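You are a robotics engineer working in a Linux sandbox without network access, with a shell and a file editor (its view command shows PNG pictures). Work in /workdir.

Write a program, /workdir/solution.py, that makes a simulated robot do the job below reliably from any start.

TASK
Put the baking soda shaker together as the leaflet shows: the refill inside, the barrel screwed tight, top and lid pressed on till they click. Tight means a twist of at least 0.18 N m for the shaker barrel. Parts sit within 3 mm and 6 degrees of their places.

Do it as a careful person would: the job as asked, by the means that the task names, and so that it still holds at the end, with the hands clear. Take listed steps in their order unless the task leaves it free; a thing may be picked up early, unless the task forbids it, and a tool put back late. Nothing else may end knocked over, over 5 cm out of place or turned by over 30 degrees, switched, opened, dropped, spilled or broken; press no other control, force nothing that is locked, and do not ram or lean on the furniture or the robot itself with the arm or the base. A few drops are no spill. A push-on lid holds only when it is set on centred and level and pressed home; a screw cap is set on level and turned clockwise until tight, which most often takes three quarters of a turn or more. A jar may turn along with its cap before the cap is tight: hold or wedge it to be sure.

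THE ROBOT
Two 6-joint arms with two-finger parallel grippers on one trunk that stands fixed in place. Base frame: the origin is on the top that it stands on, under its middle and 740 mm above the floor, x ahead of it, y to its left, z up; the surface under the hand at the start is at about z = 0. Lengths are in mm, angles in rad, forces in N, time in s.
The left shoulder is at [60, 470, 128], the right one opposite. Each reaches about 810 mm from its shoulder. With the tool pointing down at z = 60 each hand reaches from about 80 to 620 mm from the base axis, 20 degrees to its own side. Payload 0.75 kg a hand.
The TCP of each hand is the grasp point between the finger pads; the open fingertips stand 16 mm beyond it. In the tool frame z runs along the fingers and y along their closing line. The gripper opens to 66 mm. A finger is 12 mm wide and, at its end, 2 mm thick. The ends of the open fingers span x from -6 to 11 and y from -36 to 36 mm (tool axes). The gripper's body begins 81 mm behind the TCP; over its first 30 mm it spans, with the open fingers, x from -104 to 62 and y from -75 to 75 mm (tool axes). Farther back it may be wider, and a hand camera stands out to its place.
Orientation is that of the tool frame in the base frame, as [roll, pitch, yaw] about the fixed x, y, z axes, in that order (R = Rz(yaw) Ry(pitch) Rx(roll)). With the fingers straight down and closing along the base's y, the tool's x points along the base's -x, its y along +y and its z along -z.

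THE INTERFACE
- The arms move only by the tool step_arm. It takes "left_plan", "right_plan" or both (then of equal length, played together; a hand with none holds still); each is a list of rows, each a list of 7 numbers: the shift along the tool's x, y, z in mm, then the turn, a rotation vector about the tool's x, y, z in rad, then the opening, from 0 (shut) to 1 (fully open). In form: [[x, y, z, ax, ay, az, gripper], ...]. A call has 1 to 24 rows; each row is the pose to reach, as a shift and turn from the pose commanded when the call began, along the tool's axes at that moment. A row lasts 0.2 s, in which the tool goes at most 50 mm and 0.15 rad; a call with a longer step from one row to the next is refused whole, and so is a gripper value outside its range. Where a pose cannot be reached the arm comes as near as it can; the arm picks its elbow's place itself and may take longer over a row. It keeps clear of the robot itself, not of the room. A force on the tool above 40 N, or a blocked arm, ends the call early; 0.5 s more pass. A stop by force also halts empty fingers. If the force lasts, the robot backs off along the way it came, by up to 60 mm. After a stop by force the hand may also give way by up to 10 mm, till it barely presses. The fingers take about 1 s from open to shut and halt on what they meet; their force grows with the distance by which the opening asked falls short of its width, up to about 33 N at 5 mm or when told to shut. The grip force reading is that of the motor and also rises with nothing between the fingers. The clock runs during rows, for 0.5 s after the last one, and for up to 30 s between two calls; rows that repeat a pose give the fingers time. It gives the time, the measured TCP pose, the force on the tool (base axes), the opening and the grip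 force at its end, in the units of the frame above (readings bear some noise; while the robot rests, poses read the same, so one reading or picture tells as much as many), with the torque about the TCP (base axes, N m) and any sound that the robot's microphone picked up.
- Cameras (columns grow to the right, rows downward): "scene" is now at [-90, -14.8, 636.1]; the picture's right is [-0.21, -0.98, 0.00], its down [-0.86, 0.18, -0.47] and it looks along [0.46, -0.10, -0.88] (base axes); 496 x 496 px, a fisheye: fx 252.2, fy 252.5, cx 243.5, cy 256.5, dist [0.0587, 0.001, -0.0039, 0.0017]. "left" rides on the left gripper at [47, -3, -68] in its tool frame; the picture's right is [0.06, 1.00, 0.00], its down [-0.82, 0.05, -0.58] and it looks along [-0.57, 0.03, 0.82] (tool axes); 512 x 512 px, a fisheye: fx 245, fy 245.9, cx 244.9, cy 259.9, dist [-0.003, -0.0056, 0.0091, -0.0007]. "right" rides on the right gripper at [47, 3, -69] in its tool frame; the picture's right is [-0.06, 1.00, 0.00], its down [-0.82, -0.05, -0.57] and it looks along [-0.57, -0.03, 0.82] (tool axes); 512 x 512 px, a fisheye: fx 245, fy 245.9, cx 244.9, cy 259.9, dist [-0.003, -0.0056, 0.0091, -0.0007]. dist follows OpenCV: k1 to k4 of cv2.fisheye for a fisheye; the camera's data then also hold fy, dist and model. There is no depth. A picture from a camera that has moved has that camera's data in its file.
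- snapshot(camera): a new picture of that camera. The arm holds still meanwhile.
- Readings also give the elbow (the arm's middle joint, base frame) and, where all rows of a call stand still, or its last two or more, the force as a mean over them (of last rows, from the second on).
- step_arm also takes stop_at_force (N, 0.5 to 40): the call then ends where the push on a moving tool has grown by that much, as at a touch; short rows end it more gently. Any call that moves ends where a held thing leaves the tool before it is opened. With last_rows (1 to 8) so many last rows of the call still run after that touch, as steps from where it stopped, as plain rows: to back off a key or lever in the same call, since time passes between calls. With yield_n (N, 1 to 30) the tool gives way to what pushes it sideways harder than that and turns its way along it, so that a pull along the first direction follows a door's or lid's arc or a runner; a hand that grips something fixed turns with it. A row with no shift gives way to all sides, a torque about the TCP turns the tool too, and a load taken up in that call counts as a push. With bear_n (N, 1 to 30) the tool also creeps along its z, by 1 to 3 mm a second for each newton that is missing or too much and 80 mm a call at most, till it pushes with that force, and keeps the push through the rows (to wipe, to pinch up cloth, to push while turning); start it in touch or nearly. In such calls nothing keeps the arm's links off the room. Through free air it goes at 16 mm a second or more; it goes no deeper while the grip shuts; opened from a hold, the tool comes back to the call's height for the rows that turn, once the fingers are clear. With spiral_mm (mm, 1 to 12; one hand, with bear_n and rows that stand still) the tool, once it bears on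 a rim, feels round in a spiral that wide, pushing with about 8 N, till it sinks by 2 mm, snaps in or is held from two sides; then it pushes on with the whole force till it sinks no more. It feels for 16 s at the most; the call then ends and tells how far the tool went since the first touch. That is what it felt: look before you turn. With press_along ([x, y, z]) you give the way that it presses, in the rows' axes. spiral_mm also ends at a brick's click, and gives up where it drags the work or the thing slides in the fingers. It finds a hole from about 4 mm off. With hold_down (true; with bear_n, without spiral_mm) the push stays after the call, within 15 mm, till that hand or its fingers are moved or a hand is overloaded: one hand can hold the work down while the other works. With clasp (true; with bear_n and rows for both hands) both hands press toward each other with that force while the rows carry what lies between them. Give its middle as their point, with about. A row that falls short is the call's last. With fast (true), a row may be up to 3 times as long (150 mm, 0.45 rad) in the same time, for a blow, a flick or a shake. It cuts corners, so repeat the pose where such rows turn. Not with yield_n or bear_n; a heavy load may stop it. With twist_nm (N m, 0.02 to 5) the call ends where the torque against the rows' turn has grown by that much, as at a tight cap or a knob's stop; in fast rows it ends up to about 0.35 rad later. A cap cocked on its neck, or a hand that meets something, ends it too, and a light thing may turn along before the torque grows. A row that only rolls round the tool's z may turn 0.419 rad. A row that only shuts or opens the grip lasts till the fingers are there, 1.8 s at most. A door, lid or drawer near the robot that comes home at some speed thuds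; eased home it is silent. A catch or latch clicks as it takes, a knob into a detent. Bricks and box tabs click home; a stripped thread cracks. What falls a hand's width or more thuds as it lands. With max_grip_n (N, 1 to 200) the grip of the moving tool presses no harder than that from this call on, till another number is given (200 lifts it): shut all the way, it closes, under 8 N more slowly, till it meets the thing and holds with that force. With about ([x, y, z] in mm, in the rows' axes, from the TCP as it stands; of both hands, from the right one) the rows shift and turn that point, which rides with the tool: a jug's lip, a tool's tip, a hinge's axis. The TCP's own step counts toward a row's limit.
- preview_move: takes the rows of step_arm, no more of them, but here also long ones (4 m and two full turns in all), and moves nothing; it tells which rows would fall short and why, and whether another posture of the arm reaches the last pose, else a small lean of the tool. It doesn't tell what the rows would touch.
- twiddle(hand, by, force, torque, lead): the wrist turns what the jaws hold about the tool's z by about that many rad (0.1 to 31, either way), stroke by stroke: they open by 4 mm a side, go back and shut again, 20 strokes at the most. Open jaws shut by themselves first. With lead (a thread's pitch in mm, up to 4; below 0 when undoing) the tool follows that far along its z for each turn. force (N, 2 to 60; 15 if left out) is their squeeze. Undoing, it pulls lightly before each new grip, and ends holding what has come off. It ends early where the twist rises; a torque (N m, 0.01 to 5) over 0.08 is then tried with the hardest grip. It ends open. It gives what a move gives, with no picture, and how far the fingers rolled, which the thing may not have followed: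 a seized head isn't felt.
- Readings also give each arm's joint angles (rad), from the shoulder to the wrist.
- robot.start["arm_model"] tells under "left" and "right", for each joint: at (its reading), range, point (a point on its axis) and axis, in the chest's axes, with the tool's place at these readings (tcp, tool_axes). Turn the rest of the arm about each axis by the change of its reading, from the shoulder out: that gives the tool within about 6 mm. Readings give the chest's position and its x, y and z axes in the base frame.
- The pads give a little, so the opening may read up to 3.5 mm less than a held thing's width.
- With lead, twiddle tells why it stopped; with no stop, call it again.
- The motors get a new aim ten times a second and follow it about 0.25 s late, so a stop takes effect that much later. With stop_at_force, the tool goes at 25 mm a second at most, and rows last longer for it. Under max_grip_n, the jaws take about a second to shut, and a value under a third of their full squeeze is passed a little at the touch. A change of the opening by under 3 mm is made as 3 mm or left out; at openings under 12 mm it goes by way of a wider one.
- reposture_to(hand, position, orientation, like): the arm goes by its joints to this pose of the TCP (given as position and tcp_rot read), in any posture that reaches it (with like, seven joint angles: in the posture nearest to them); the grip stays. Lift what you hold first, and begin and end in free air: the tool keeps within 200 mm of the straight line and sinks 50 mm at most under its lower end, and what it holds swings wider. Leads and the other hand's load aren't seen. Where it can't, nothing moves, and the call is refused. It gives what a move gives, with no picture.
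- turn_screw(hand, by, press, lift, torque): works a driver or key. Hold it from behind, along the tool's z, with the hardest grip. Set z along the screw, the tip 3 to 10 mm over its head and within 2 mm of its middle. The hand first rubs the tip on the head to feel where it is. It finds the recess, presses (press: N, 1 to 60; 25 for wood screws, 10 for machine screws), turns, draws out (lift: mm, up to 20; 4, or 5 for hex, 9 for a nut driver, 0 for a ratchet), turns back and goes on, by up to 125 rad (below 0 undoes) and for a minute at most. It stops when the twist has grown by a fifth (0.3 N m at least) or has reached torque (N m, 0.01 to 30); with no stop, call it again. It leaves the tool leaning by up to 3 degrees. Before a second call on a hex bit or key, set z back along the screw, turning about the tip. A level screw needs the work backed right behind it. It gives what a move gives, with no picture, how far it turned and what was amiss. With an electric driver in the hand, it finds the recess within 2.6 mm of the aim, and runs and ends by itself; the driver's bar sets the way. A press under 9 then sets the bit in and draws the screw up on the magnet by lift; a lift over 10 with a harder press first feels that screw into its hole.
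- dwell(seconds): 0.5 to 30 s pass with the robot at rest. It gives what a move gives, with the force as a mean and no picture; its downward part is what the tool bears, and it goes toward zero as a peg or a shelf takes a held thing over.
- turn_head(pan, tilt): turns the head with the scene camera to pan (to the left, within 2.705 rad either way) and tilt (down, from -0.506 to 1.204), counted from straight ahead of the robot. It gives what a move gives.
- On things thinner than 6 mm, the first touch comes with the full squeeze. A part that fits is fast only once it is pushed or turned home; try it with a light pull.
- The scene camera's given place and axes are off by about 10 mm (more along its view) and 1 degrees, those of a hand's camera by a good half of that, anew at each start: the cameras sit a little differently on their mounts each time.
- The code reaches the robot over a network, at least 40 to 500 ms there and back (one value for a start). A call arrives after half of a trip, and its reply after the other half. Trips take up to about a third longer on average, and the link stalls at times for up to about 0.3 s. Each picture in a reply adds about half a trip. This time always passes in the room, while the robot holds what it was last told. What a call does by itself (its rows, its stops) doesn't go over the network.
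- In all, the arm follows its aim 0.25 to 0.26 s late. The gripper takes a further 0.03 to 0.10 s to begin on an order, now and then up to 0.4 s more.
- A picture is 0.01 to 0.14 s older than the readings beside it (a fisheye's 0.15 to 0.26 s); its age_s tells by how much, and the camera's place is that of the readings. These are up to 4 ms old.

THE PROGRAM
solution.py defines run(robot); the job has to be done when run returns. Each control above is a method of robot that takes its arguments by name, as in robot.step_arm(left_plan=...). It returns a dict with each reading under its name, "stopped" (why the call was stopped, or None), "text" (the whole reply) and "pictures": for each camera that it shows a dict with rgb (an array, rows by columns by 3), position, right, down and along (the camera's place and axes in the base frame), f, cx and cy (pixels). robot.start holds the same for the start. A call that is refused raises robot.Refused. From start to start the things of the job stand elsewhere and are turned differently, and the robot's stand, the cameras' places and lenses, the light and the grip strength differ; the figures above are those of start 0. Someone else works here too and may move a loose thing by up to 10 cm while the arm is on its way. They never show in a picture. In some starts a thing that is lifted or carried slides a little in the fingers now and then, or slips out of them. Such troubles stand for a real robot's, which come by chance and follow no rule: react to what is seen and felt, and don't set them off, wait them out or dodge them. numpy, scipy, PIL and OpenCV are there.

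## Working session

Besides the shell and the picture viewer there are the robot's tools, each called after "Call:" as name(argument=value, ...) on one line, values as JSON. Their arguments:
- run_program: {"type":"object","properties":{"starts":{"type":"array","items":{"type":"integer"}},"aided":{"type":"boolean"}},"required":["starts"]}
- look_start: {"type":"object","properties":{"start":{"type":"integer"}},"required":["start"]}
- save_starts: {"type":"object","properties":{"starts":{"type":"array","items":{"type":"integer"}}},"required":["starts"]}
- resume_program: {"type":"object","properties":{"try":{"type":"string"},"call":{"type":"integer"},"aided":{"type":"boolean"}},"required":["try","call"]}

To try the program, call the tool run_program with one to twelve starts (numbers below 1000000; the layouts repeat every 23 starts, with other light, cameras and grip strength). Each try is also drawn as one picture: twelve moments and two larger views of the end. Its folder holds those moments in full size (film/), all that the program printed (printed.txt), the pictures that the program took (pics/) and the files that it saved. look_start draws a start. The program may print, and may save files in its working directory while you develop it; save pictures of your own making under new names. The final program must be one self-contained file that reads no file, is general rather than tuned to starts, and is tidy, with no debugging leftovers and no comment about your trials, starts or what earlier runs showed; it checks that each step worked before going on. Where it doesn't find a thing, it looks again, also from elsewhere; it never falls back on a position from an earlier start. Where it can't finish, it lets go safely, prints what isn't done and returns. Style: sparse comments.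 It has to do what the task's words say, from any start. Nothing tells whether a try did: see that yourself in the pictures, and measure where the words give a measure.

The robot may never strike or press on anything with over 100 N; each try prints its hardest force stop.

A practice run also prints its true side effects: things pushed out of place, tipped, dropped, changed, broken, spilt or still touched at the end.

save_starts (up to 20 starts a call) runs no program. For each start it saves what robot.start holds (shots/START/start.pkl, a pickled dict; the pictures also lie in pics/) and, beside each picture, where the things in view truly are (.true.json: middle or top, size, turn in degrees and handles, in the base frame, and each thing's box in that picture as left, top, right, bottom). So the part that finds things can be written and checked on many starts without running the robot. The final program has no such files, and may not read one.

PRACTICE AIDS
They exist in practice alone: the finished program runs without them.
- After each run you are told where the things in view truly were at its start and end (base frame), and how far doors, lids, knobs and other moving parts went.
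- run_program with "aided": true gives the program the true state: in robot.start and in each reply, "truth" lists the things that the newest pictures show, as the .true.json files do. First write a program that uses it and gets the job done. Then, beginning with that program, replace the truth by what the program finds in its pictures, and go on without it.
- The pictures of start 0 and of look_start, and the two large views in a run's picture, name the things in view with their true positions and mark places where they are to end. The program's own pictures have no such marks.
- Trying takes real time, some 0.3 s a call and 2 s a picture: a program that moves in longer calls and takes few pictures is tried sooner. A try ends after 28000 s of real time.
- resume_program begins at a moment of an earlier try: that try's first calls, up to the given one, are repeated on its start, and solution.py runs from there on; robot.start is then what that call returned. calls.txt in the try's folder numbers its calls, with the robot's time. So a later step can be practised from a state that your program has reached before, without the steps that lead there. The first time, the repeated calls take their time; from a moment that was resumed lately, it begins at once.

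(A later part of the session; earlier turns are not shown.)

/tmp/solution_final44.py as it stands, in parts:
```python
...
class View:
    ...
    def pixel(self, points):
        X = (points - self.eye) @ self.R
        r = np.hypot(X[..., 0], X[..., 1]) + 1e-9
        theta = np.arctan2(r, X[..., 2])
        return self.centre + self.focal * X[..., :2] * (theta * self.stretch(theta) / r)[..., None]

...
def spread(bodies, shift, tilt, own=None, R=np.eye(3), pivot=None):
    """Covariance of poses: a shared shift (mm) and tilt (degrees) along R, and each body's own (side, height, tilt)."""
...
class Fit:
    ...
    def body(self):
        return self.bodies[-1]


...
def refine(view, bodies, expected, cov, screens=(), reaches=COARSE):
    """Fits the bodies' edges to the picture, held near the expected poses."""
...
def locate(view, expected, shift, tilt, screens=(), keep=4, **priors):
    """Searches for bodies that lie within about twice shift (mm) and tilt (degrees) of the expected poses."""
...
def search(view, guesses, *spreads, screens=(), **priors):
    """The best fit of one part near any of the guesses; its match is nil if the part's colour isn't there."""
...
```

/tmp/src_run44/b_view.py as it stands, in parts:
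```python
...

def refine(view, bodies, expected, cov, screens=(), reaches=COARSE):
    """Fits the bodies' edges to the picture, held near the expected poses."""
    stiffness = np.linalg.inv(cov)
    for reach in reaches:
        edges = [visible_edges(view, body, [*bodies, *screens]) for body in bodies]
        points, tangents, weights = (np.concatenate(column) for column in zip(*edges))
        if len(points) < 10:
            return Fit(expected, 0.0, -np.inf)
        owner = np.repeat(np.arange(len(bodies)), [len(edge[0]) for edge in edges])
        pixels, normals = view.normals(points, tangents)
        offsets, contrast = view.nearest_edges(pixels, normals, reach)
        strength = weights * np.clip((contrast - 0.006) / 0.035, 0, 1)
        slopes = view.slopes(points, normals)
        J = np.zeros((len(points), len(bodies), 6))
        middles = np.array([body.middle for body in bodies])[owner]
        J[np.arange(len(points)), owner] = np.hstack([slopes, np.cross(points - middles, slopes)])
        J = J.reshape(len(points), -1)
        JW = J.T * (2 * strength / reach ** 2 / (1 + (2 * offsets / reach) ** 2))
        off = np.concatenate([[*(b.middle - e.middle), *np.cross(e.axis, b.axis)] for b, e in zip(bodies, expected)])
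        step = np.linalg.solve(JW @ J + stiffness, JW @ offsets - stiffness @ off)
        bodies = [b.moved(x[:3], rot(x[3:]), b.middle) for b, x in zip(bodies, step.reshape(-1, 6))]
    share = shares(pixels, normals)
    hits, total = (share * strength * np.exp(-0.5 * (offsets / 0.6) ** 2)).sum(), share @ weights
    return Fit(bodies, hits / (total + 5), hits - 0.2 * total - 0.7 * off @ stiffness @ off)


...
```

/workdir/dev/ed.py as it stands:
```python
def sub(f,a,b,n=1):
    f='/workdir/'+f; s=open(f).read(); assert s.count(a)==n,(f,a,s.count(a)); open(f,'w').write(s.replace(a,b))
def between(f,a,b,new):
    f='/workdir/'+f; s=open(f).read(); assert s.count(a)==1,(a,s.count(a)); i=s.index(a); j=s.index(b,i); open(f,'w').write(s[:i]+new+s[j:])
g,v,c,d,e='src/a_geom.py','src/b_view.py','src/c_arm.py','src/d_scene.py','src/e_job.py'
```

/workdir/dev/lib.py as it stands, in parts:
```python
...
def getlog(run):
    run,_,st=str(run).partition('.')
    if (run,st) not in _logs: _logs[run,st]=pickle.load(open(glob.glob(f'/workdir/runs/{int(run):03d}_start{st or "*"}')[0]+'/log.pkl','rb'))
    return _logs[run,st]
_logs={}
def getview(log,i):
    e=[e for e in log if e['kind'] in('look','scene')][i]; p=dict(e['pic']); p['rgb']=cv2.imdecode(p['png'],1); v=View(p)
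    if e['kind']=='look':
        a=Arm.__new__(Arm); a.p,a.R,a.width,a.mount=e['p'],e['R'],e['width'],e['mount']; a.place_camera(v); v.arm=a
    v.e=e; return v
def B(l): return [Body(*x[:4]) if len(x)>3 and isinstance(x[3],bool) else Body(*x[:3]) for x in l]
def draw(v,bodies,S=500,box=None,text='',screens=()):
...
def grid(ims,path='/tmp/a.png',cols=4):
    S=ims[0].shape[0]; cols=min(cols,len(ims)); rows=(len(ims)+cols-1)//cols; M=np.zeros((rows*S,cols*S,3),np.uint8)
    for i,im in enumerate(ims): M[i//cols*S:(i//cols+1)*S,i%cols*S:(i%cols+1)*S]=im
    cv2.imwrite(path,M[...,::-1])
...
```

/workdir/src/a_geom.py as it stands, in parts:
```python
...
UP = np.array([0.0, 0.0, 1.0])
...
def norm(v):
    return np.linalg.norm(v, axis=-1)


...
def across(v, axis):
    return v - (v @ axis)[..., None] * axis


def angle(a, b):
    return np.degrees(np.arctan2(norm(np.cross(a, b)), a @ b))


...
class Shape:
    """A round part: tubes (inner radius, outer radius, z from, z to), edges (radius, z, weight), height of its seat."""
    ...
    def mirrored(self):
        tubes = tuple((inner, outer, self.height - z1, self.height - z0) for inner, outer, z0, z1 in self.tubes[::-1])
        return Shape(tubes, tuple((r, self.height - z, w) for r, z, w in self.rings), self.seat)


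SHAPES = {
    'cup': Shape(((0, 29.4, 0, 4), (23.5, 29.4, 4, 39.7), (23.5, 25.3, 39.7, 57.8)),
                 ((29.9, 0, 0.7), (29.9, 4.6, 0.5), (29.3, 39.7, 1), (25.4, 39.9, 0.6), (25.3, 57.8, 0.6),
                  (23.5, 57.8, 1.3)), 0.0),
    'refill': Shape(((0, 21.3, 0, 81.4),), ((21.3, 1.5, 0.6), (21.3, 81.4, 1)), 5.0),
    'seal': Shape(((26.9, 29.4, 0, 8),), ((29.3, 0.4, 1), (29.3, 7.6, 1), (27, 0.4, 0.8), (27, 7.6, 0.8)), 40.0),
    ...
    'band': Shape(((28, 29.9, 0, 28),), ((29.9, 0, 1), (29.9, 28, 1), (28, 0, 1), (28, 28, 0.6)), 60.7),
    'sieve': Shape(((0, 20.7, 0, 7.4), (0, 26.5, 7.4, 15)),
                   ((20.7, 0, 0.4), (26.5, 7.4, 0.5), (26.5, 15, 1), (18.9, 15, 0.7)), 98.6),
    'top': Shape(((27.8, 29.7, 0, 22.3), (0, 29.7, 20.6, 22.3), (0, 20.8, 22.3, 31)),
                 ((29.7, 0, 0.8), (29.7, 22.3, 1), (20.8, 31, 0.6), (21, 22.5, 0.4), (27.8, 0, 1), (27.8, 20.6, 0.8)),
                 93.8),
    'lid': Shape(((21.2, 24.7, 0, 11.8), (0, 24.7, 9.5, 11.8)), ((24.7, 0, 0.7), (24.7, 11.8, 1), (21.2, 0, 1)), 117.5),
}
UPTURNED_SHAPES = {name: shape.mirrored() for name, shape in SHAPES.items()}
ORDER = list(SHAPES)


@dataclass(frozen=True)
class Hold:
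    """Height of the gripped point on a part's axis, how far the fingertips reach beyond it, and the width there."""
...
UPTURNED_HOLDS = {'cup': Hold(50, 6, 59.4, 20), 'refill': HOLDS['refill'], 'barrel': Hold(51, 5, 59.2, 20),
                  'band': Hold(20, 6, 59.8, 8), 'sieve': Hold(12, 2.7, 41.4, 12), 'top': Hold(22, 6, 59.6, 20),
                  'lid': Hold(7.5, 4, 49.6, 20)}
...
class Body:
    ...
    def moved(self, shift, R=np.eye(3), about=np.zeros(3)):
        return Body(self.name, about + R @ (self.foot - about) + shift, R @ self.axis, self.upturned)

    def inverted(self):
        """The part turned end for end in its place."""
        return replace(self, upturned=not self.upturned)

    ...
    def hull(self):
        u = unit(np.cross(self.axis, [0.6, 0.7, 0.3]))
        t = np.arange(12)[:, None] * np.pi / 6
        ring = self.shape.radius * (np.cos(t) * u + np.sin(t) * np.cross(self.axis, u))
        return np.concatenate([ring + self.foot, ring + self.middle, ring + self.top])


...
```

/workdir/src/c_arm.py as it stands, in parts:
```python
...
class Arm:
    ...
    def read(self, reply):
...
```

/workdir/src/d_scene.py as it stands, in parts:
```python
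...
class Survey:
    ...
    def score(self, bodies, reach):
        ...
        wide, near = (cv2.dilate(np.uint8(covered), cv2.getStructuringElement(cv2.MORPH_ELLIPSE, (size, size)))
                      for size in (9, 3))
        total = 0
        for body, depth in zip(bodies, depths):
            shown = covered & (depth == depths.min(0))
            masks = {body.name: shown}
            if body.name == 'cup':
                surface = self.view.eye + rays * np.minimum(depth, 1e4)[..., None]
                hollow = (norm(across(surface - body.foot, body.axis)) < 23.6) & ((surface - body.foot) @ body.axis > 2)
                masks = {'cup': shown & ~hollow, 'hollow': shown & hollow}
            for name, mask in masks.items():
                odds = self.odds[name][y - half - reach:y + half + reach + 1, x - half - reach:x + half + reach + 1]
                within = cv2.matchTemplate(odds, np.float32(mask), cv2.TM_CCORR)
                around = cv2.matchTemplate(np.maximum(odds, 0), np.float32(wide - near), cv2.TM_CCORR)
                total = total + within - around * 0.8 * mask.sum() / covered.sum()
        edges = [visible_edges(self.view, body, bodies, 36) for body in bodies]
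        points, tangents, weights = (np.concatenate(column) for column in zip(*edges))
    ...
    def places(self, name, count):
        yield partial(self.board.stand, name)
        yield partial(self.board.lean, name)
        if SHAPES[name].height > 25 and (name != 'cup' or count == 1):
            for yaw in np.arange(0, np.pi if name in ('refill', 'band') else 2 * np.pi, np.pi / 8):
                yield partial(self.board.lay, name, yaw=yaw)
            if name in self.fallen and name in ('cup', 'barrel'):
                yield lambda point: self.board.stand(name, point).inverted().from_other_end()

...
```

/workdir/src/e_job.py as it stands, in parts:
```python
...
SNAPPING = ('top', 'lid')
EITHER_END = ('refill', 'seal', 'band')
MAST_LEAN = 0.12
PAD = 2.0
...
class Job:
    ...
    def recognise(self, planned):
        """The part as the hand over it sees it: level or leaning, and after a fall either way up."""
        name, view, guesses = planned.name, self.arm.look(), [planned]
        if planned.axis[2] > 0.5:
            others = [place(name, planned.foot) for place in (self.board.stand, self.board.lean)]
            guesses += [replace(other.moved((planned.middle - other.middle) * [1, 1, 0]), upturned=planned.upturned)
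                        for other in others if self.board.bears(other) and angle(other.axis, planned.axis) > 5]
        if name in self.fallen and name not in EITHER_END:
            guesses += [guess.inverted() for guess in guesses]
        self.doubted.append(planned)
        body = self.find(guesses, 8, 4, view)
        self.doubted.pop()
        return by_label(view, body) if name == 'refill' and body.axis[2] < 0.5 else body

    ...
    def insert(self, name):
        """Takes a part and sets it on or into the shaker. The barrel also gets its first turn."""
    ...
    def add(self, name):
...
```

View /tmp/a.png

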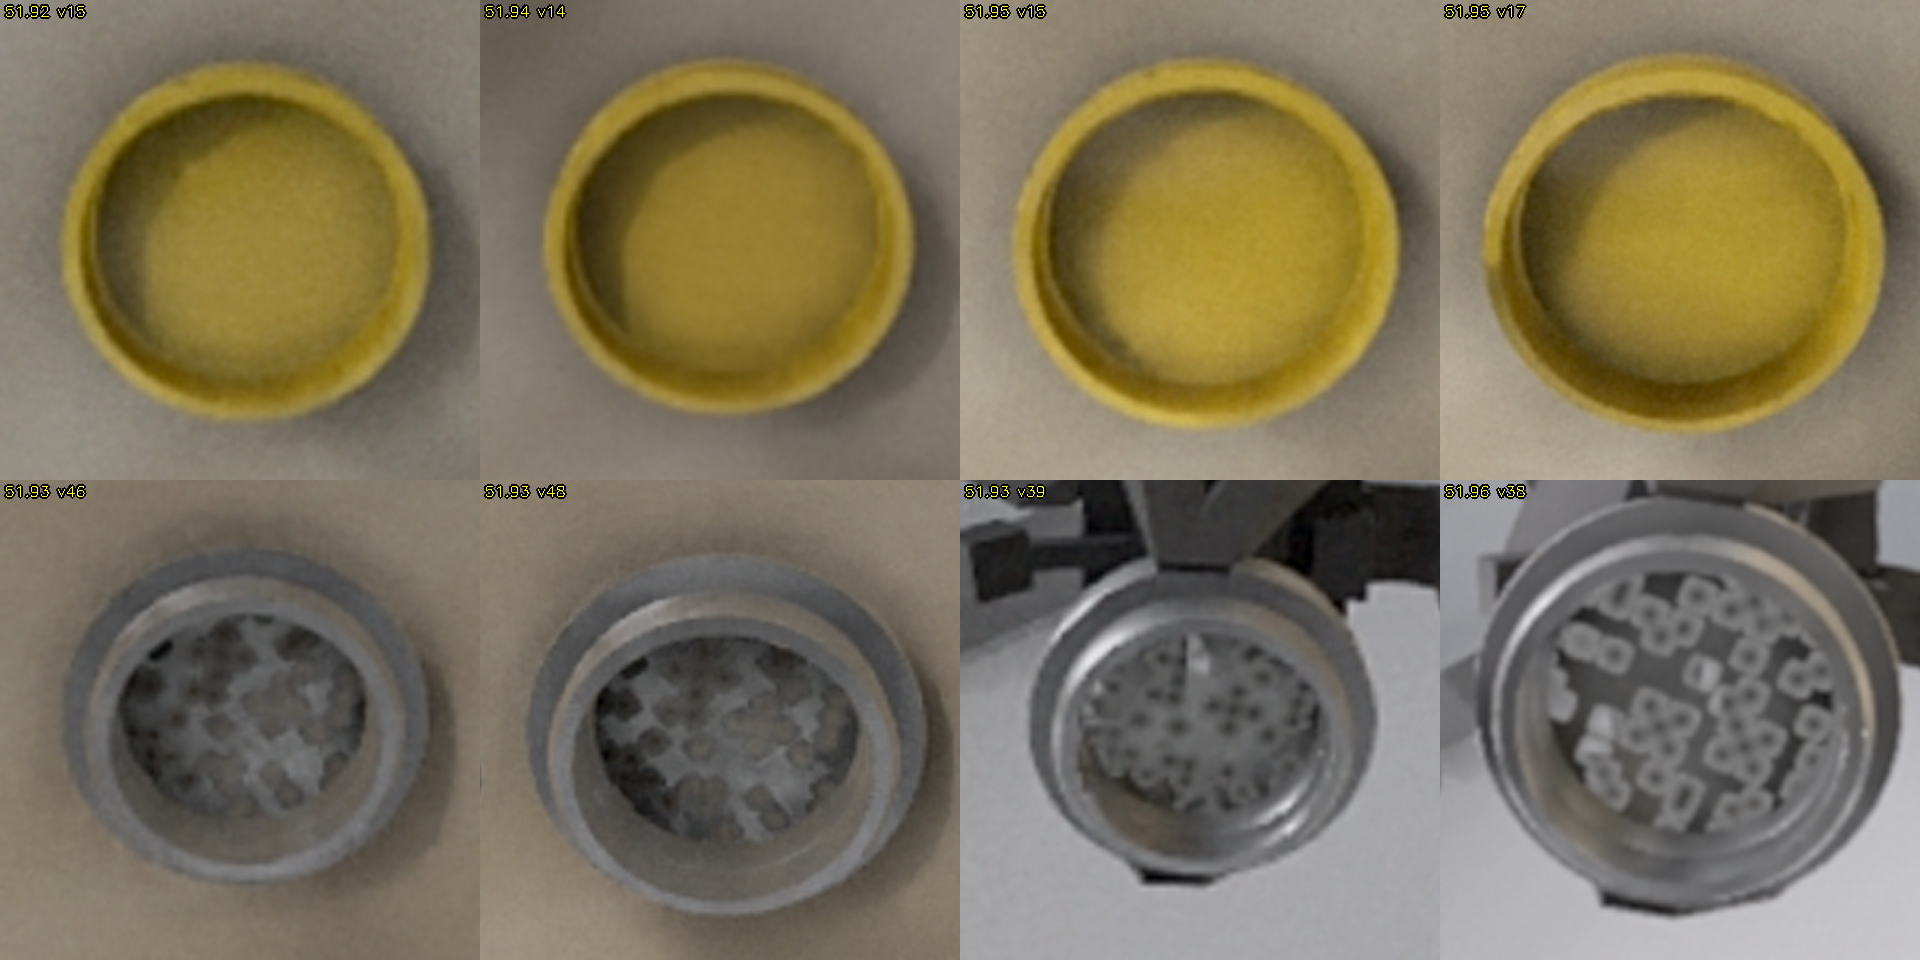

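```bash
cd /workdir && grep "v40\]\|v41\]\|v42\]\|v39\]" runs/051_start92/say.txt | cut -c1-420; cat > /tmp/t1.py <<'E'
import sys; sys.path.insert(0,'/workdir/dev')
from lib import *
ims=[]
for run,i in (('51.92',25),('51.92',40),('51.92',41),('51.92',43),('51.94',67),('51.94',68),('51.95',58),('51.95',59)):
    log=getlog(run); v=getview(log,i); f=[e for e in log if e['kind']=='fit' and e['index']==i]
    ims+= [draw(v,B(f[-1]['bodies']) if f else [],480,(0,0,512),f'{run} v{i}')]
grid(ims)
E
python3 /tmp/t1.py
```

```text
[148 189s v39]   held cup 0.7 foot [ 0.8 -1.  59.7] axis [0.8 1.1] w 58.2
[150 192s v39]   down [335.4 -95.7   7.6] [1.1 2.  7.9]
[152 194s v39] travel right [ 300. -470.  230.] room 19.87 z 102.1 10
[157 199s v40] survey cup[140. -47.  29.]t180 T(171,228,38 t0 y101) refill[ 217. -162.   50.]t0 T(218,-161,50 t0 y105) seal[300. 364.  13.]t0 T(297,363,13 t0 y167) barrel[132. 109.  29.]t0 T(130,107,29 t0 y-39) band[ 352. -102.   39.]t90 T(147,-49,20 t12 y49) sieve[316.  85.  16.]t0 T(314,83,17 t0 y38) top[ 238. -325.   24.]t0 T(225,-271,25 t0 y156) lid[413. 166.  15.]t0 T(411,164,16 t178 y-122)
[157 199s v40] FLIPPED cup T(171,228,38 t0 y101)
[157 199s v40] grip plan cup right room 37.16 lean 0.0 q [1.4 0.4 1.7 0.  1.1 1.4] UP
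[157 199s v40] travel right [141.6 -47.1 108.8] room 33.74 z 231.3 14
[160 206s v41]   find cup  0.68 moved [-2.1  5.2 -6. ] ang 15.61 tool [-11.4   4.9 113.8] T(171,228,38 t0 y101)
[160 206s v41] grip plan cup right room 15.46 lean 0.0 q [ 1.5  0.3  1.7 -0.3  1.1  1.7] 
[160 206s v41] travel right [120.1 -47.  106.4] room 20.43 z 210.0 4
[164 213s v42]   find cup  0.54 moved [-5.4  6.  -1.8] ang 3.54 tool [  9.2   6.1 107.1] T(171,228,38 t0 y101)
```

View /tmp/a.png

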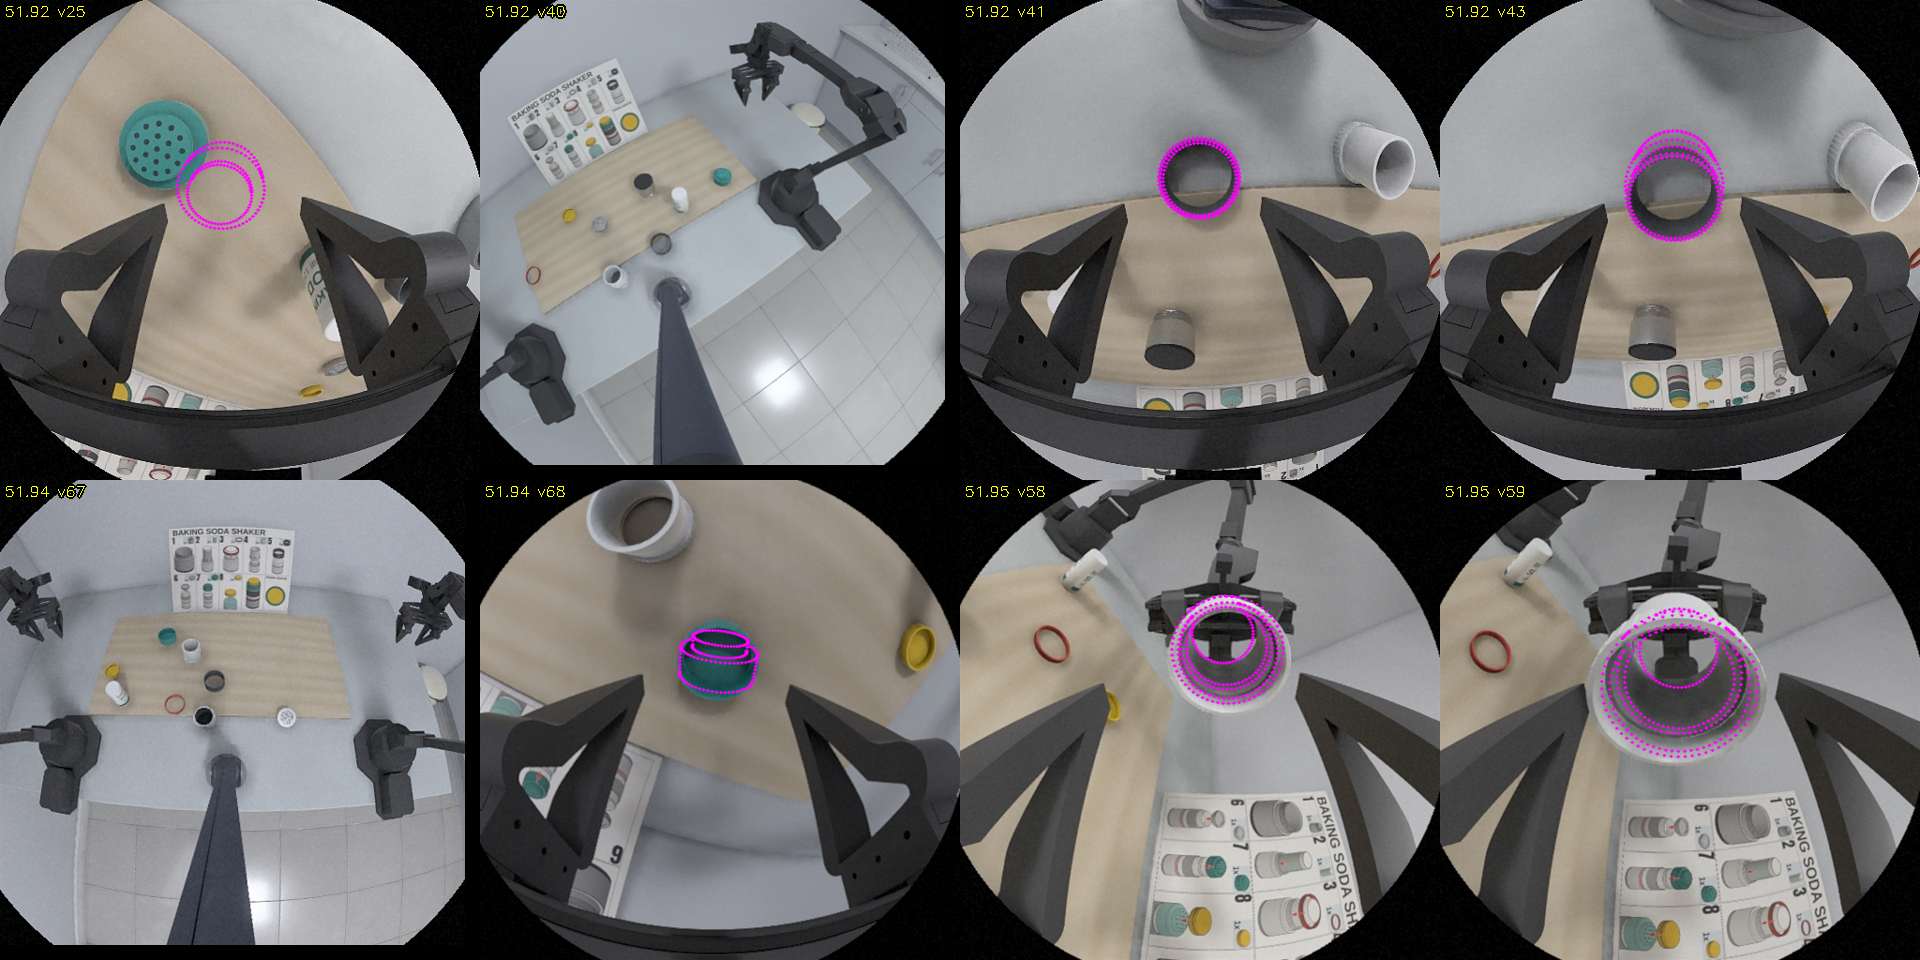

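```bash
cd /workdir && for d in runs/051_start*; do grep -v travel $d/say.txt | grep -A6 meeting | grep "find" | awk -v d=$d '{print d, $0}' | awk 'NR==1 || $3+0>last+8 {print} {last=$3+0}' | cut -c10-140; done; cat > /tmp/t1.py <<'E'
import sys; sys.path.insert(0,'/workdir/dev')
from lib import *
def items(name,lst):
    out=[]
    for run,i in lst:
        log=getlog(run); v=getview(log,i); e=[e for e in log if e['kind']=='fit' and e['index']==i][-1]; b=B(e['bodies'])[0]
        out.append((v,replace(b,upturned=True)))
    return out
its=items('lid',[('51.92',15),('51.92',17),('51.94',14),('51.94',16),('51.95',15),('51.95',17)])
for ri in (21.6,22,22.3,22.6,22.9):
  row=[]
  for z in (8.5,9,9.5,10,10.5):
    UPTURNED_SHAPES['lid']=Shape(((ri, 24.7, 0, 11.8), (0, 24.7, z, 11.8)), ((24.7, 0, 0.7), (24.7, 11.8, 1), (ri, 0, 1),(ri,z,0.8)), 117.5).mirrored()
    row.append(np.mean([locate(v,[b],3,2).merit for v,b in its]))
  print(ri,np.array(row))
E
python3 /tmp/t1.py
```

```text
start92 [33 43s v8]   find lid UP 0.73 moved [ -2.4 -16.5  -4.4] ang 3.21 tool [-4.6  5.2 89.2] T(385,-12,225 t91 y1)
start92 [128 165s v33]   find cup UP 0.76 moved [ 1.2 13.1  1.2] ang 3.07 tool [  0.6  -5.  131.6] T(171,228,38 t0 y101)
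start93 [35 43s v9]   find top UP 0.62 moved [  3.4 -17.5   5.8] ang 6.9 tool [  6.6  -2.  109.9] T(393,-27,225 t91 y1)
start93 [93 116s v25]   find top  0.71 moved [-7.5 19.1 -7.7] ang 9.34 tool [ 15.7   3.  111.1] T(389,22,222 t90 y3)
start93 [144 181s v39]   find sieve UP 0.65 moved [  3.  -19.8   3.6] ang 6.44 tool [-0.5 -3.7 96.3] T(394,-20,223 t91 y-10)
start93 [222 279s v60]   find cup UP 0.77 moved [  6.4 -19.2   4.9] ang 8.14 tool [  6.5  -4.2 138. ] T(396,-38,227 t90 y-3)
start93 [283 353s v79]   find cup  0.53 moved [-9.  17.1 -2.8] ang 6.77 tool [ 12.3 -10.9 135.5] T(390,36,223 t90 y3)
start94 [29 36s v7]   find lid UP 0.58 moved [-1.1 -3.4 -1.7] ang 3.81 tool [ 4.7  3.  76.2] T(373,-4,209 t91 y179)
start94 [90 114s v24]   find lid  0.29 moved [0.5 2.9 2. ] ang 5.24 tool [ 2.9  9.8 90.9] T(375,10,214 t88 y176)
start94 [127 170s v33]   find barrel UP 0.53 moved [3.8 0.1 8.4] ang 1.57 tool [ -4.9   8.5 119.4] T(375,27,215 t89 y179)
start94 [177 238s v46]   find barrel  0.71 moved [-0.1  6.8 -3.5] ang 2.96 tool [  2.8  -2.9 113. ] T(373,-26,210 t94 y180)
start94 [229 304s v60]   find top UP 0.53 moved [ 0.6 -0.6 -0. ] ang 2.36 tool [-1.4 -1.8 93.2] T(373,-13,213 t89 y0)
start95 [28 41s v7]   find lid UP 0.76 moved [ -5.4 -16.9 -11. ] ang 6.52 tool [11.3  5.7 90. ] T(363,1,202 t88 y-176)
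start95 [107 155s v29]   find top UP 0.58 moved [-8.3  9.5 -8.5] ang 5.48 tool [11.1  8.4 82.2] T(365,-7,202 t86 y164)
start95 [160 234s v44]   find top  0.72 moved [10.5 -7.8 12.7] ang 9.75 tool [-14.7   9.5  85. ] T(372,13,211 t91 y-1)
start95 [209 310s v58]   find barrel UP 0.45 moved [ 8.7  2.9 13.3] ang 6.47 tool [ -3.1  20.1 121.8] T(373,26,213 t89 y3)
start96 [28 38s v7]   find top UP 0.5 moved [ 0.1  1.1 -8.9] ang 3.18 tool [-4.2 10.1 90.2] T(368,-11,212 t89 y179)
start96 [80 108s v22]   find top  0.74 moved [ 7.1 -5.6  7.8] ang 7.08 tool [-11.9   3.1  86.2] T(373,12,222 t90 y178)
start96 [128 172s v36]   find sieve UP 0.63 moved [ 4.9 -9.6 -5.6] ang 4.58 tool [ 0.5  6.3 85.5] T(367,-3,214 t89 y-177)
start96 [180 238s v50]   find top UP 0.49 moved [ 0.6  4.  -5.9] ang 1.55 tool [ 4.   5.9 89.4] T(368,-3,213 t87 y6)
start96 [229 307s v64]   find top  0.7 moved [ 7.3 -5.1  6.6] ang 6.14 tool [-11.6   2.4  87.3] T(374,13,221 t89 y-177)
start97 [37 63s v9]   find cup UP 0.73 moved [ 1.6 22.6 -2. ] ang 9.09 tool [  3.6  -7.5 141.1] T(394,40,226 t92 y4)
start97 [91 150s v25]   find cup  0.53 moved [ -4.  -20.2  -0.9] ang 7.85 tool [  9.8   7.2 138.6] T(391,-39,226 t89 y-4)
start97 [147 241s v40]   find top UP 0.56 moved [ -4.3 -20.6   1.6] ang 7.38 tool [  6.2   7.3 112.5] T(391,-22,229 t91 y174)
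start97 [201 332s v55]   find top  0.7 moved [ 0.8 22.5 -0.8] ang 7.78 tool [  6.3  -0.6 115. ] T(396,27,227 t90 y-176)
21.6 [79.7 81.5 85.1 87.2 86.9]
22 [100.5 106.1 110.6 112.6 110.1]
22.3 [109.  113.9 117.3 118.  116. ]
22.6 [ 98.7 103.  105.4 105.3 103.7]
22.9 [77.4 81.1 82.7 81.2 79.3]
```

```bash
cd /workdir && cat > /tmp/t1.py <<'E'
import sys; sys.path.insert(0,'/workdir/dev')
from lib import *
def items(name,lst):
    out=[]
    for run,i in lst:
        log=getlog(run); v=getview(log,i); e=[e for e in log if e['kind']=='fit' and e['index']==i][-1]; b=B(e['bodies'])[0]
        out.append((v,replace(b,upturned=True)))
    return out
its=items('sieve',[('51.93',46),('51.93',47),('51.93',48),('51.93',39),('51.93',40),('51.96',36),('51.96',38)])
def shape(x):
    ro,ri,rb,zf,zm,zc=x
    return Shape(((ri,ro,0,zf),(ri,rb,zc,zf),(ri,26.5,zf,15),(0,ri,zm,15)),((ro,0,0.6),(ri,0,1),(rb,zf,0.6),(ri,zm,0.6),(26.5,zf,0.8),(26.5,15,1),(18.9,15,0.7)),98.6).mirrored()
x=np.array([20.7,18.7,23,7.4,13,7.0]); 
UPTURNED_SHAPES['sieve']=shape(x)
its=[(v,locate(v,[b],5,3).body) for v,b in its]
def sc(x):
    UPTURNED_SHAPES['sieve']=shape(x); return np.mean([refine(v,[b],[b],spread([b],4,3)).merit for v,b in its])
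best=sc(x); print(best)
for st in (1,1,0.6,0.6,0.3,0.3):
    for k in range(5):
        for s in (st,-st):
            y=x.copy(); y[k]+=s*(1.5 if k>2 else 0.7); y[5]=y[3]-0.4; m=sc(y)
            if m>best: x,best=y,m; break
    sc(x); its=[(v,refine(v,[b],[b],spread([b],4,3)).body) for v,b in its]; print(x,best)
ims=[]
for v,b in its[:1]+its[2:4]+its[-1:]:
    P=v.pixel(b.hull()); mid=(P.min(0)+P.max(0))/2; h=int((P.max(0)-P.min(0)).max()/2+8); box=(int(mid[0])-h,int(mid[1])-h,2*h)
    ims+=[draw(v,[b],480,box,'%.2f'%refine(v,[b],[b],spread([b],4,3)).match)]; print(b.foot,b.axis)
grid(ims)
E
python3 /tmp/t1.py
```

```text
105.27712646336602
[20.7 18.7 23.7  7.4 14.5  7. ] 114.38730731516674
[20.7 18.7 23.7  7.4 14.5  7. ] 114.38730731516674
[21.1 18.7 23.7  7.4 14.5  7. ] 115.66359456861608
[21.1 18.7 23.7  7.4 14.5  7. ] 115.66359456861608
[20.9 18.7 23.7  7.  14.1  6.5] 118.84980032052611
[20.9 18.7 23.9  7.  14.1  6.5] 119.2337519093747
[441.  210.5   5.7] [-0. -0.  1.]
[439.9 209.3   7.3] [-0. -0.  1.]
[381.3 -35.8 219.4] [0.1 1.  0. ]
[379.1 -22.9 217.4] [ 0.1  1.  -0. ]
```

View /tmp/a.png

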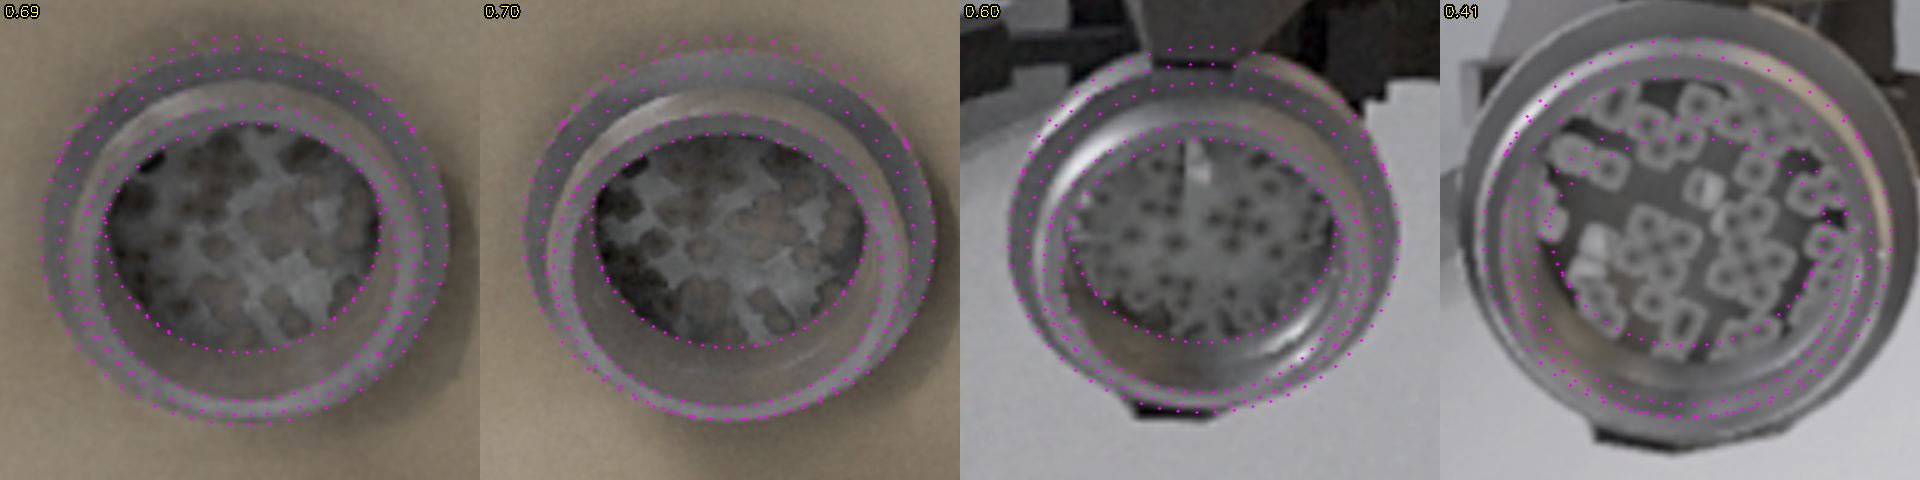

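```bash
cd /workdir && python3 - <<'E'
s=open('/tmp/t1.py').read()
s=s.replace("x=np.array([20.7,18.7,23,7.4,13,7.0]);","x=np.array([20.9,18.9,22.2,7.4,14,7.0]);").replace("its=[(v,locate(v,[b],5,3).body) for v,b in its]","its=[(v,search(v,[b.moved(k*b.axis) for k in (-4,2,8,14)],4,3).body) for v,b in its]").replace("(1,1,0.6,0.6,0.3,0.3)","(0.6,0.6,0.3,0.3,0.3,0.15)")
open('/tmp/t1.py','w').write(s)
E
python3 /tmp/t1.py
```

```text
118.20271402791857
[20.9 18.5 22.2  7.4 14.   7. ] 119.16135701086782
[20.9 18.5 22.2  7.4 14.   7. ] 119.16135701086782
[20.9 18.7 22.2  7.  14.   6.5] 125.41335596727865
[20.9 18.7 22.2  7.4 14.4  7. ] 126.23575280517434
[20.9 18.7 22.2  7.4 14.4  7. ] 126.23575280517434
[20.9 18.7 22.1  7.4 14.4  7. ] 126.27026874048602
[441.  210.5   6. ] [-0. -0.  1.]
[439.9 209.3   7.5] [-0. -0.  1.]
[381.4 -35.7 219.4] [0.1 1.  0. ]
[378.7 -18.7 217.7] [-0.1  1.  -0.1]
```

View /tmp/a.png

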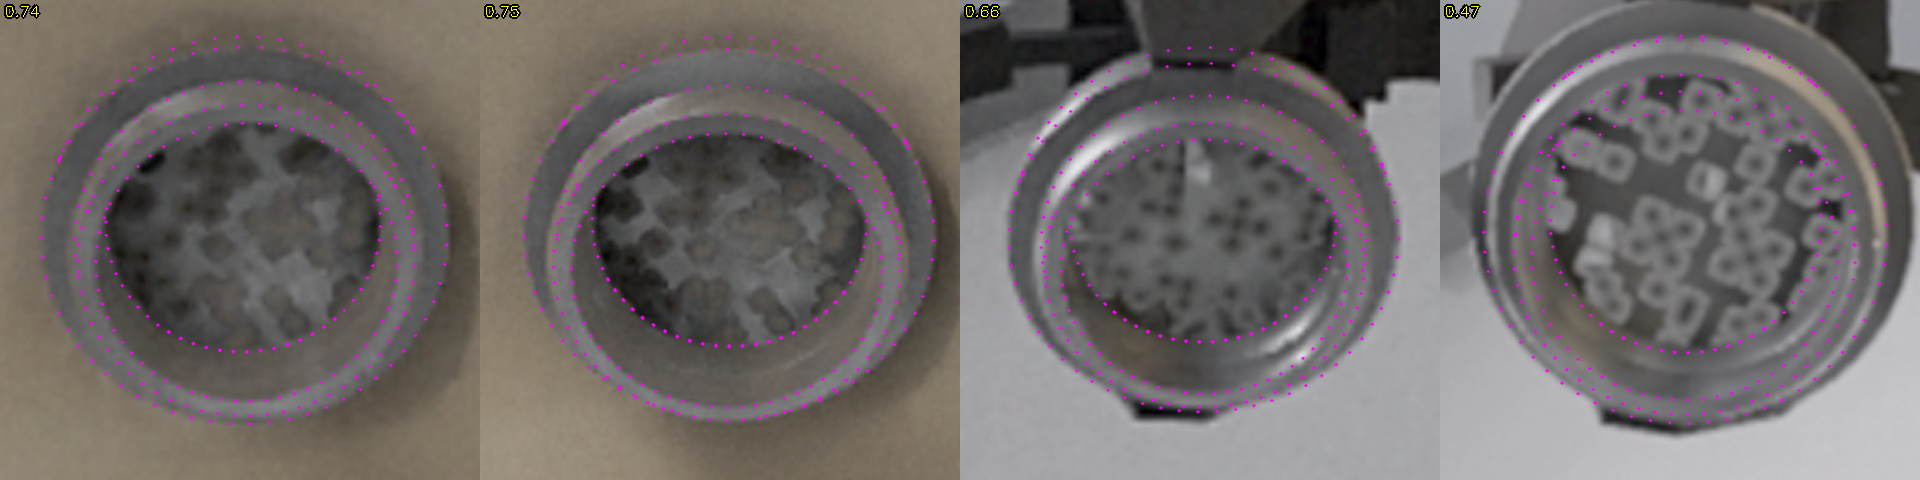

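```bash
cd /workdir && python3 - <<'E'
import sys; sys.path.insert(0,'/workdir/dev')
from ed import *
between(g,"    'sieve': Shape(","    'top': Shape(","""    'sieve': Shape(((18.7, 20.7, 0, 7.4), (18.7, 26.5, 7.4, 15), (0, 20, 14.4, 15)),
                   ((20.7, 0, 0.4), (26.5, 7.4, 0.5), (26.5, 15, 1), (18.9, 15, 0.7), (18.7, 0, 1), (22.1, 7.4, 0.6),
                    (18.7, 14.4, 0.6)), 98.6),
""")
between(g,"    'lid': Shape(","}\nUPTURNED_SHAPES","""    'lid': Shape(((22.3, 24.7, 0, 11.8), (0, 24.7, 9.8, 11.8)),
                 ((24.7, 0, 0.7), (24.7, 11.8, 1), (22.3, 0, 1), (22.3, 9.8, 0.8)), 117.5),
""")
sub(g,"'sieve': Hold(12, 2.7, 41.4, 12)","'sieve': Hold(6, 2.7, 53, 12)")
sub(d,"hollow = (norm(across(surface - body.foot, body.axis)) < 23.6) & ((surface - body.foot) @ body.axis > 2)","hollow = (norm(across(surface - body.foot, body.axis)) < 23.6) | ((surface - body.foot) @ body.axis < 0)")
sub(d,"if name in self.fallen and name in ('cup', 'barrel'):","if name in self.fallen and name not in EITHER_END:")
sub(e,"EITHER_END = ('refill', 'seal', 'band')\n","")
sub(g,"ORDER = list(SHAPES)\n","ORDER = list(SHAPES)\nEITHER_END = ('refill', 'seal', 'band')\n")
E
cat > dev/flip1.py <<'E'
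# flip test on the first looks of logged runs
import sys; sys.path.insert(0,'/workdir/dev')
from lib import *
import lib,re
for run in sys.argv[1:]:
    log=getlog(run); done=set(); r,s=run.split('.')
    say=open(f'/workdir/runs/{int(r):03d}_start{s}/say.txt').read()
    for e in log:
        if e['kind']=='fit' and e['shift']==8 and len(e['expected'])==1 and e['index'] not in done:
            g=replace(B(e['expected'])[0],upturned=False)
            if g.name not in('cup','barrel','sieve','top','lid') or g.axis[2]<0.5: continue
            m=re.search(r' v%d\] +find .* t(\d+) y'%e['index'],say); tilt=int(m.group(1)) if m else 0
            done.add(e['index']); v=getview(log,e['index'])
            gs=[replace(B(x['expected'])[0],upturned=False) for x in log if x['kind']=='fit' and x['index']==e['index'] and x['shift']==8 and not B(x['expected'])[0].upturned]
            if not gs: continue
            a=search(v,gs,8,4,screens=B(e['screens'])); b=search(v,[x.inverted() for x in gs],8,4,screens=B(e['screens']))
            print(run,e['index'],g.name+('-UP' if tilt>90 else ''),'old %.2f'%e['matches'][0],'same %.2f %.1f'%(a.match,a.merit),'inv %.2f %.1f'%(b.match,b.merit),'diff %.1f'%(a.merit-b.merit),flush=True)
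    lib._logs.clear()
E
(OMP_NUM_THREADS=1 python3 dev/flip1.py 45.109 51.92 51.93 51.94 43.92 43.93 43.94 43.95 43.96 43.97 > /tmp/f1 2>&1 & OMP_NUM_THREADS=1 python3 dev/flip1.py 45.110 51.95 51.96 51.97 43.98 43.99 43.100 43.101 43.102 43.103 > /tmp/f2 2>&1; wait); cat /tmp/f1 /tmp/f2 | sort -k3,3 -k13,13g | awk '{c[$3]++; if(c[$3]<=7) print}'
```

```text
51.95 51 barrel old 0.68 same 0.68 132.4 inv 0.54 104.6 diff 27.8
43.103 47 barrel old 0.70 same 0.70 142.4 inv 0.55 107.2 diff 35.2
43.95 53 barrel old 0.69 same 0.69 133.2 inv 0.50 91.9 diff 41.3
51.94 27 barrel old 0.71 same 0.71 143.5 inv 0.52 95.6 diff 47.9
43.96 48 barrel old 0.69 same 0.69 138.4 inv 0.49 89.0 diff 49.4
43.94 68 barrel old 0.70 same 0.70 141.9 inv 0.50 92.3 diff 49.6
43.97 67 barrel old 0.68 same 0.68 141.6 inv 0.49 87.7 diff 53.9
51.94 40 barrel-UP old 0.55 same 0.50 72.3 inv 0.55 105.9 diff -33.7
45.110 7 cup old 0.07 same 0.07 -31.7 inv 0.02 -15.2 diff -16.5
51.92 42 cup old 0.45 same 0.54 83.4 inv 0.52 31.8 diff 51.6
51.93 53 cup old 0.54 same 0.54 78.2 inv 0.55 20.5 diff 57.8
43.102 1 cup old 0.58 same 0.58 94.5 inv 0.47 19.8 diff 74.7
43.96 1 cup old 0.67 same 0.67 98.9 inv 0.48 22.3 diff 76.6
43.93 8 cup old 0.64 same 0.64 105.6 inv 0.58 27.7 diff 77.9
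51.97 3 cup old 0.63 same 0.63 107.5 inv 0.50 25.1 diff 82.3
51.93 71 cup-UP old 0.74 same 0.36 22.5 inv 0.74 47.7 diff -25.2
51.93 70 cup-UP old 0.36 same 0.36 27.5 inv 0.67 48.2 diff -20.7
51.97 17 cup-UP old 0.36 same 0.36 28.9 inv 0.68 41.2 diff -12.3
51.97 18 cup-UP old 0.70 same 0.38 34.0 inv 0.70 43.0 diff -9.0
51.93 68 cup-UP old 0.41 same 0.41 46.6 inv 0.75 49.0 diff -2.3
51.93 69 cup-UP old 0.64 same 0.45 57.6 inv 0.64 43.5 diff 14.0
43.103 98 lid old 0.70 same 0.70 53.6 inv 0.46 55.4 diff -1.7
51.94 1 lid old 0.78 same 0.78 53.1 inv 0.44 49.1 diff 4.0
43.101 118 lid old 0.72 same 0.72 53.7 inv 0.43 48.2 diff 5.5
51.95 1 lid old 0.77 same 0.77 51.9 inv 0.43 45.7 diff 6.1
43.98 101 lid old 0.78 same 0.78 62.0 inv 0.45 54.2 diff 7.7
43.94 116 lid old 0.77 same 0.77 51.8 inv 0.41 43.2 diff 8.6
43.95 95 lid old 0.76 same 0.76 54.2 inv 0.41 44.6 diff 9.5
51.94 15 lid-UP old 0.51 same 0.64 40.2 inv 0.80 131.1 diff -91.0
51.94 14 lid-UP old 0.71 same 0.71 40.8 inv 0.80 129.6 diff -88.8
51.92 16 lid-UP old 0.50 same 0.80 66.1 inv 0.79 129.8 diff -63.8
51.92 17 lid-UP old 0.80 same 0.80 63.4 inv 0.78 125.4 diff -62.0
51.92 15 lid-UP old 0.81 same 0.81 56.7 inv 0.75 117.3 diff -60.6
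51.95 15 lid-UP old 0.81 same 0.81 61.0 inv 0.74 115.9 diff -54.8
43.93 82 sieve old 0.09 same 0.09 -16.9 inv 0.08 -28.6 diff 11.7
43.103 75 sieve old 0.66 same 0.66 74.7 inv 0.43 53.6 diff 21.1
43.99 92 sieve old 0.72 same 0.72 84.0 inv 0.45 59.0 diff 25.1
45.110 80 sieve old 0.68 same 0.68 78.6 inv 0.40 48.6 diff 30.0
43.98 83 sieve old 0.74 same 0.74 88.1 inv 0.45 56.7 diff 31.3
43.92 87 sieve old 0.74 same 0.74 86.8 inv 0.41 50.9 diff 36.0
43.97 93 sieve old 0.71 same 0.71 83.8 inv 0.39 43.0 diff 40.9
51.93 46 sieve-UP old 0.55 same 0.55 55.1 inv 0.73 128.7 diff -73.6
51.92 25 top old 0.09 same 0.00 -20.2 inv 0.00 -31.6 diff 11.4
43.97 102 top old 0.61 same 0.61 73.6 inv 0.41 50.8 diff 22.8
51.97 32 top old 0.62 same 0.62 73.1 inv 0.41 47.8 diff 25.4
43.103 86 top old 0.68 same 0.68 83.3 inv 0.45 57.3 diff 26.0
51.93 1 top old 0.71 same 0.71 73.2 inv 0.42 45.9 diff 27.4
43.93 93 top old 0.72 same 0.72 77.8 inv 0.42 49.0 diff 28.7
51.95 22 top old 0.73 same 0.73 80.2 inv 0.42 50.9 diff 29.3
45.109 126 top-UP old 0.51 same 0.51 55.0 inv 0.77 132.2 diff -77.3
45.109 95 top-UP old 0.57 same 0.57 60.3 inv 0.75 128.8 diff -68.5
45.109 150 top-UP old 0.52 same 0.52 57.9 inv 0.73 124.2 diff -66.3
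51.96 57 top-UP old 0.54 same 0.54 47.1 inv 0.69 108.5 diff -61.4
51.96 15 top-UP old 0.50 same 0.50 45.3 inv 0.67 104.7 diff -59.3
51.96 58 top-UP old 0.64 same 0.53 46.1 inv 0.64 99.2 diff -53.1
51.96 16 top-UP old 0.64 same 0.50 50.4 inv 0.64 100.3 diff -49.8
```

```bash
cd /workdir && cat > /tmp/t4.py <<'E'
import sys; sys.path.insert(0,'/workdir/dev')
from lib import *
import lib,collections
n=0
for run in sys.argv[1:]:
    log=getlog(run); G=collections.defaultdict(list)
    for e in log:
        if e['kind']=='fit' and len(e['expected'])==1 and e['shift'] in (2,8): G[e['index'],e['expected'][0][0],e['shift']].append(e)
    for (i,name,sh),es in G.items():
        if len(es)<2: continue
        v=getview(log,i); fits=[locate(v,B(e['expected']),e['shift'],e['tilt'],B(e['screens'])) for e in es]
        a=max(fits,key=lambda f:f.merit); b=max(fits,key=lambda f:max(f.merit,0)*f.match**2); n+=1
        dd=norm(a.body.middle-b.body.middle); da=angle(a.body.axis,b.body.axis)
        if dd>0.5 or da>1: print(run,i,name,sh,'%.1f mm %.1f deg'%(dd,da),'%.2f %.0f | %.2f %.0f'%(a.match,a.merit,b.match,b.merit),flush=True)
    lib._logs.clear()
print(n)
E
(OMP_NUM_THREADS=1 python3 /tmp/t4.py 43.92 43.93 43.94 43.95 43.96 43.97 > /tmp/f1 2>&1 & OMP_NUM_THREADS=1 python3 /tmp/t4.py 43.98 43.99 43.100 43.101 43.102 43.103 > /tmp/f2 2>&1; wait); cat /tmp/f1 /tmp/f2
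```

```text
44
43
```

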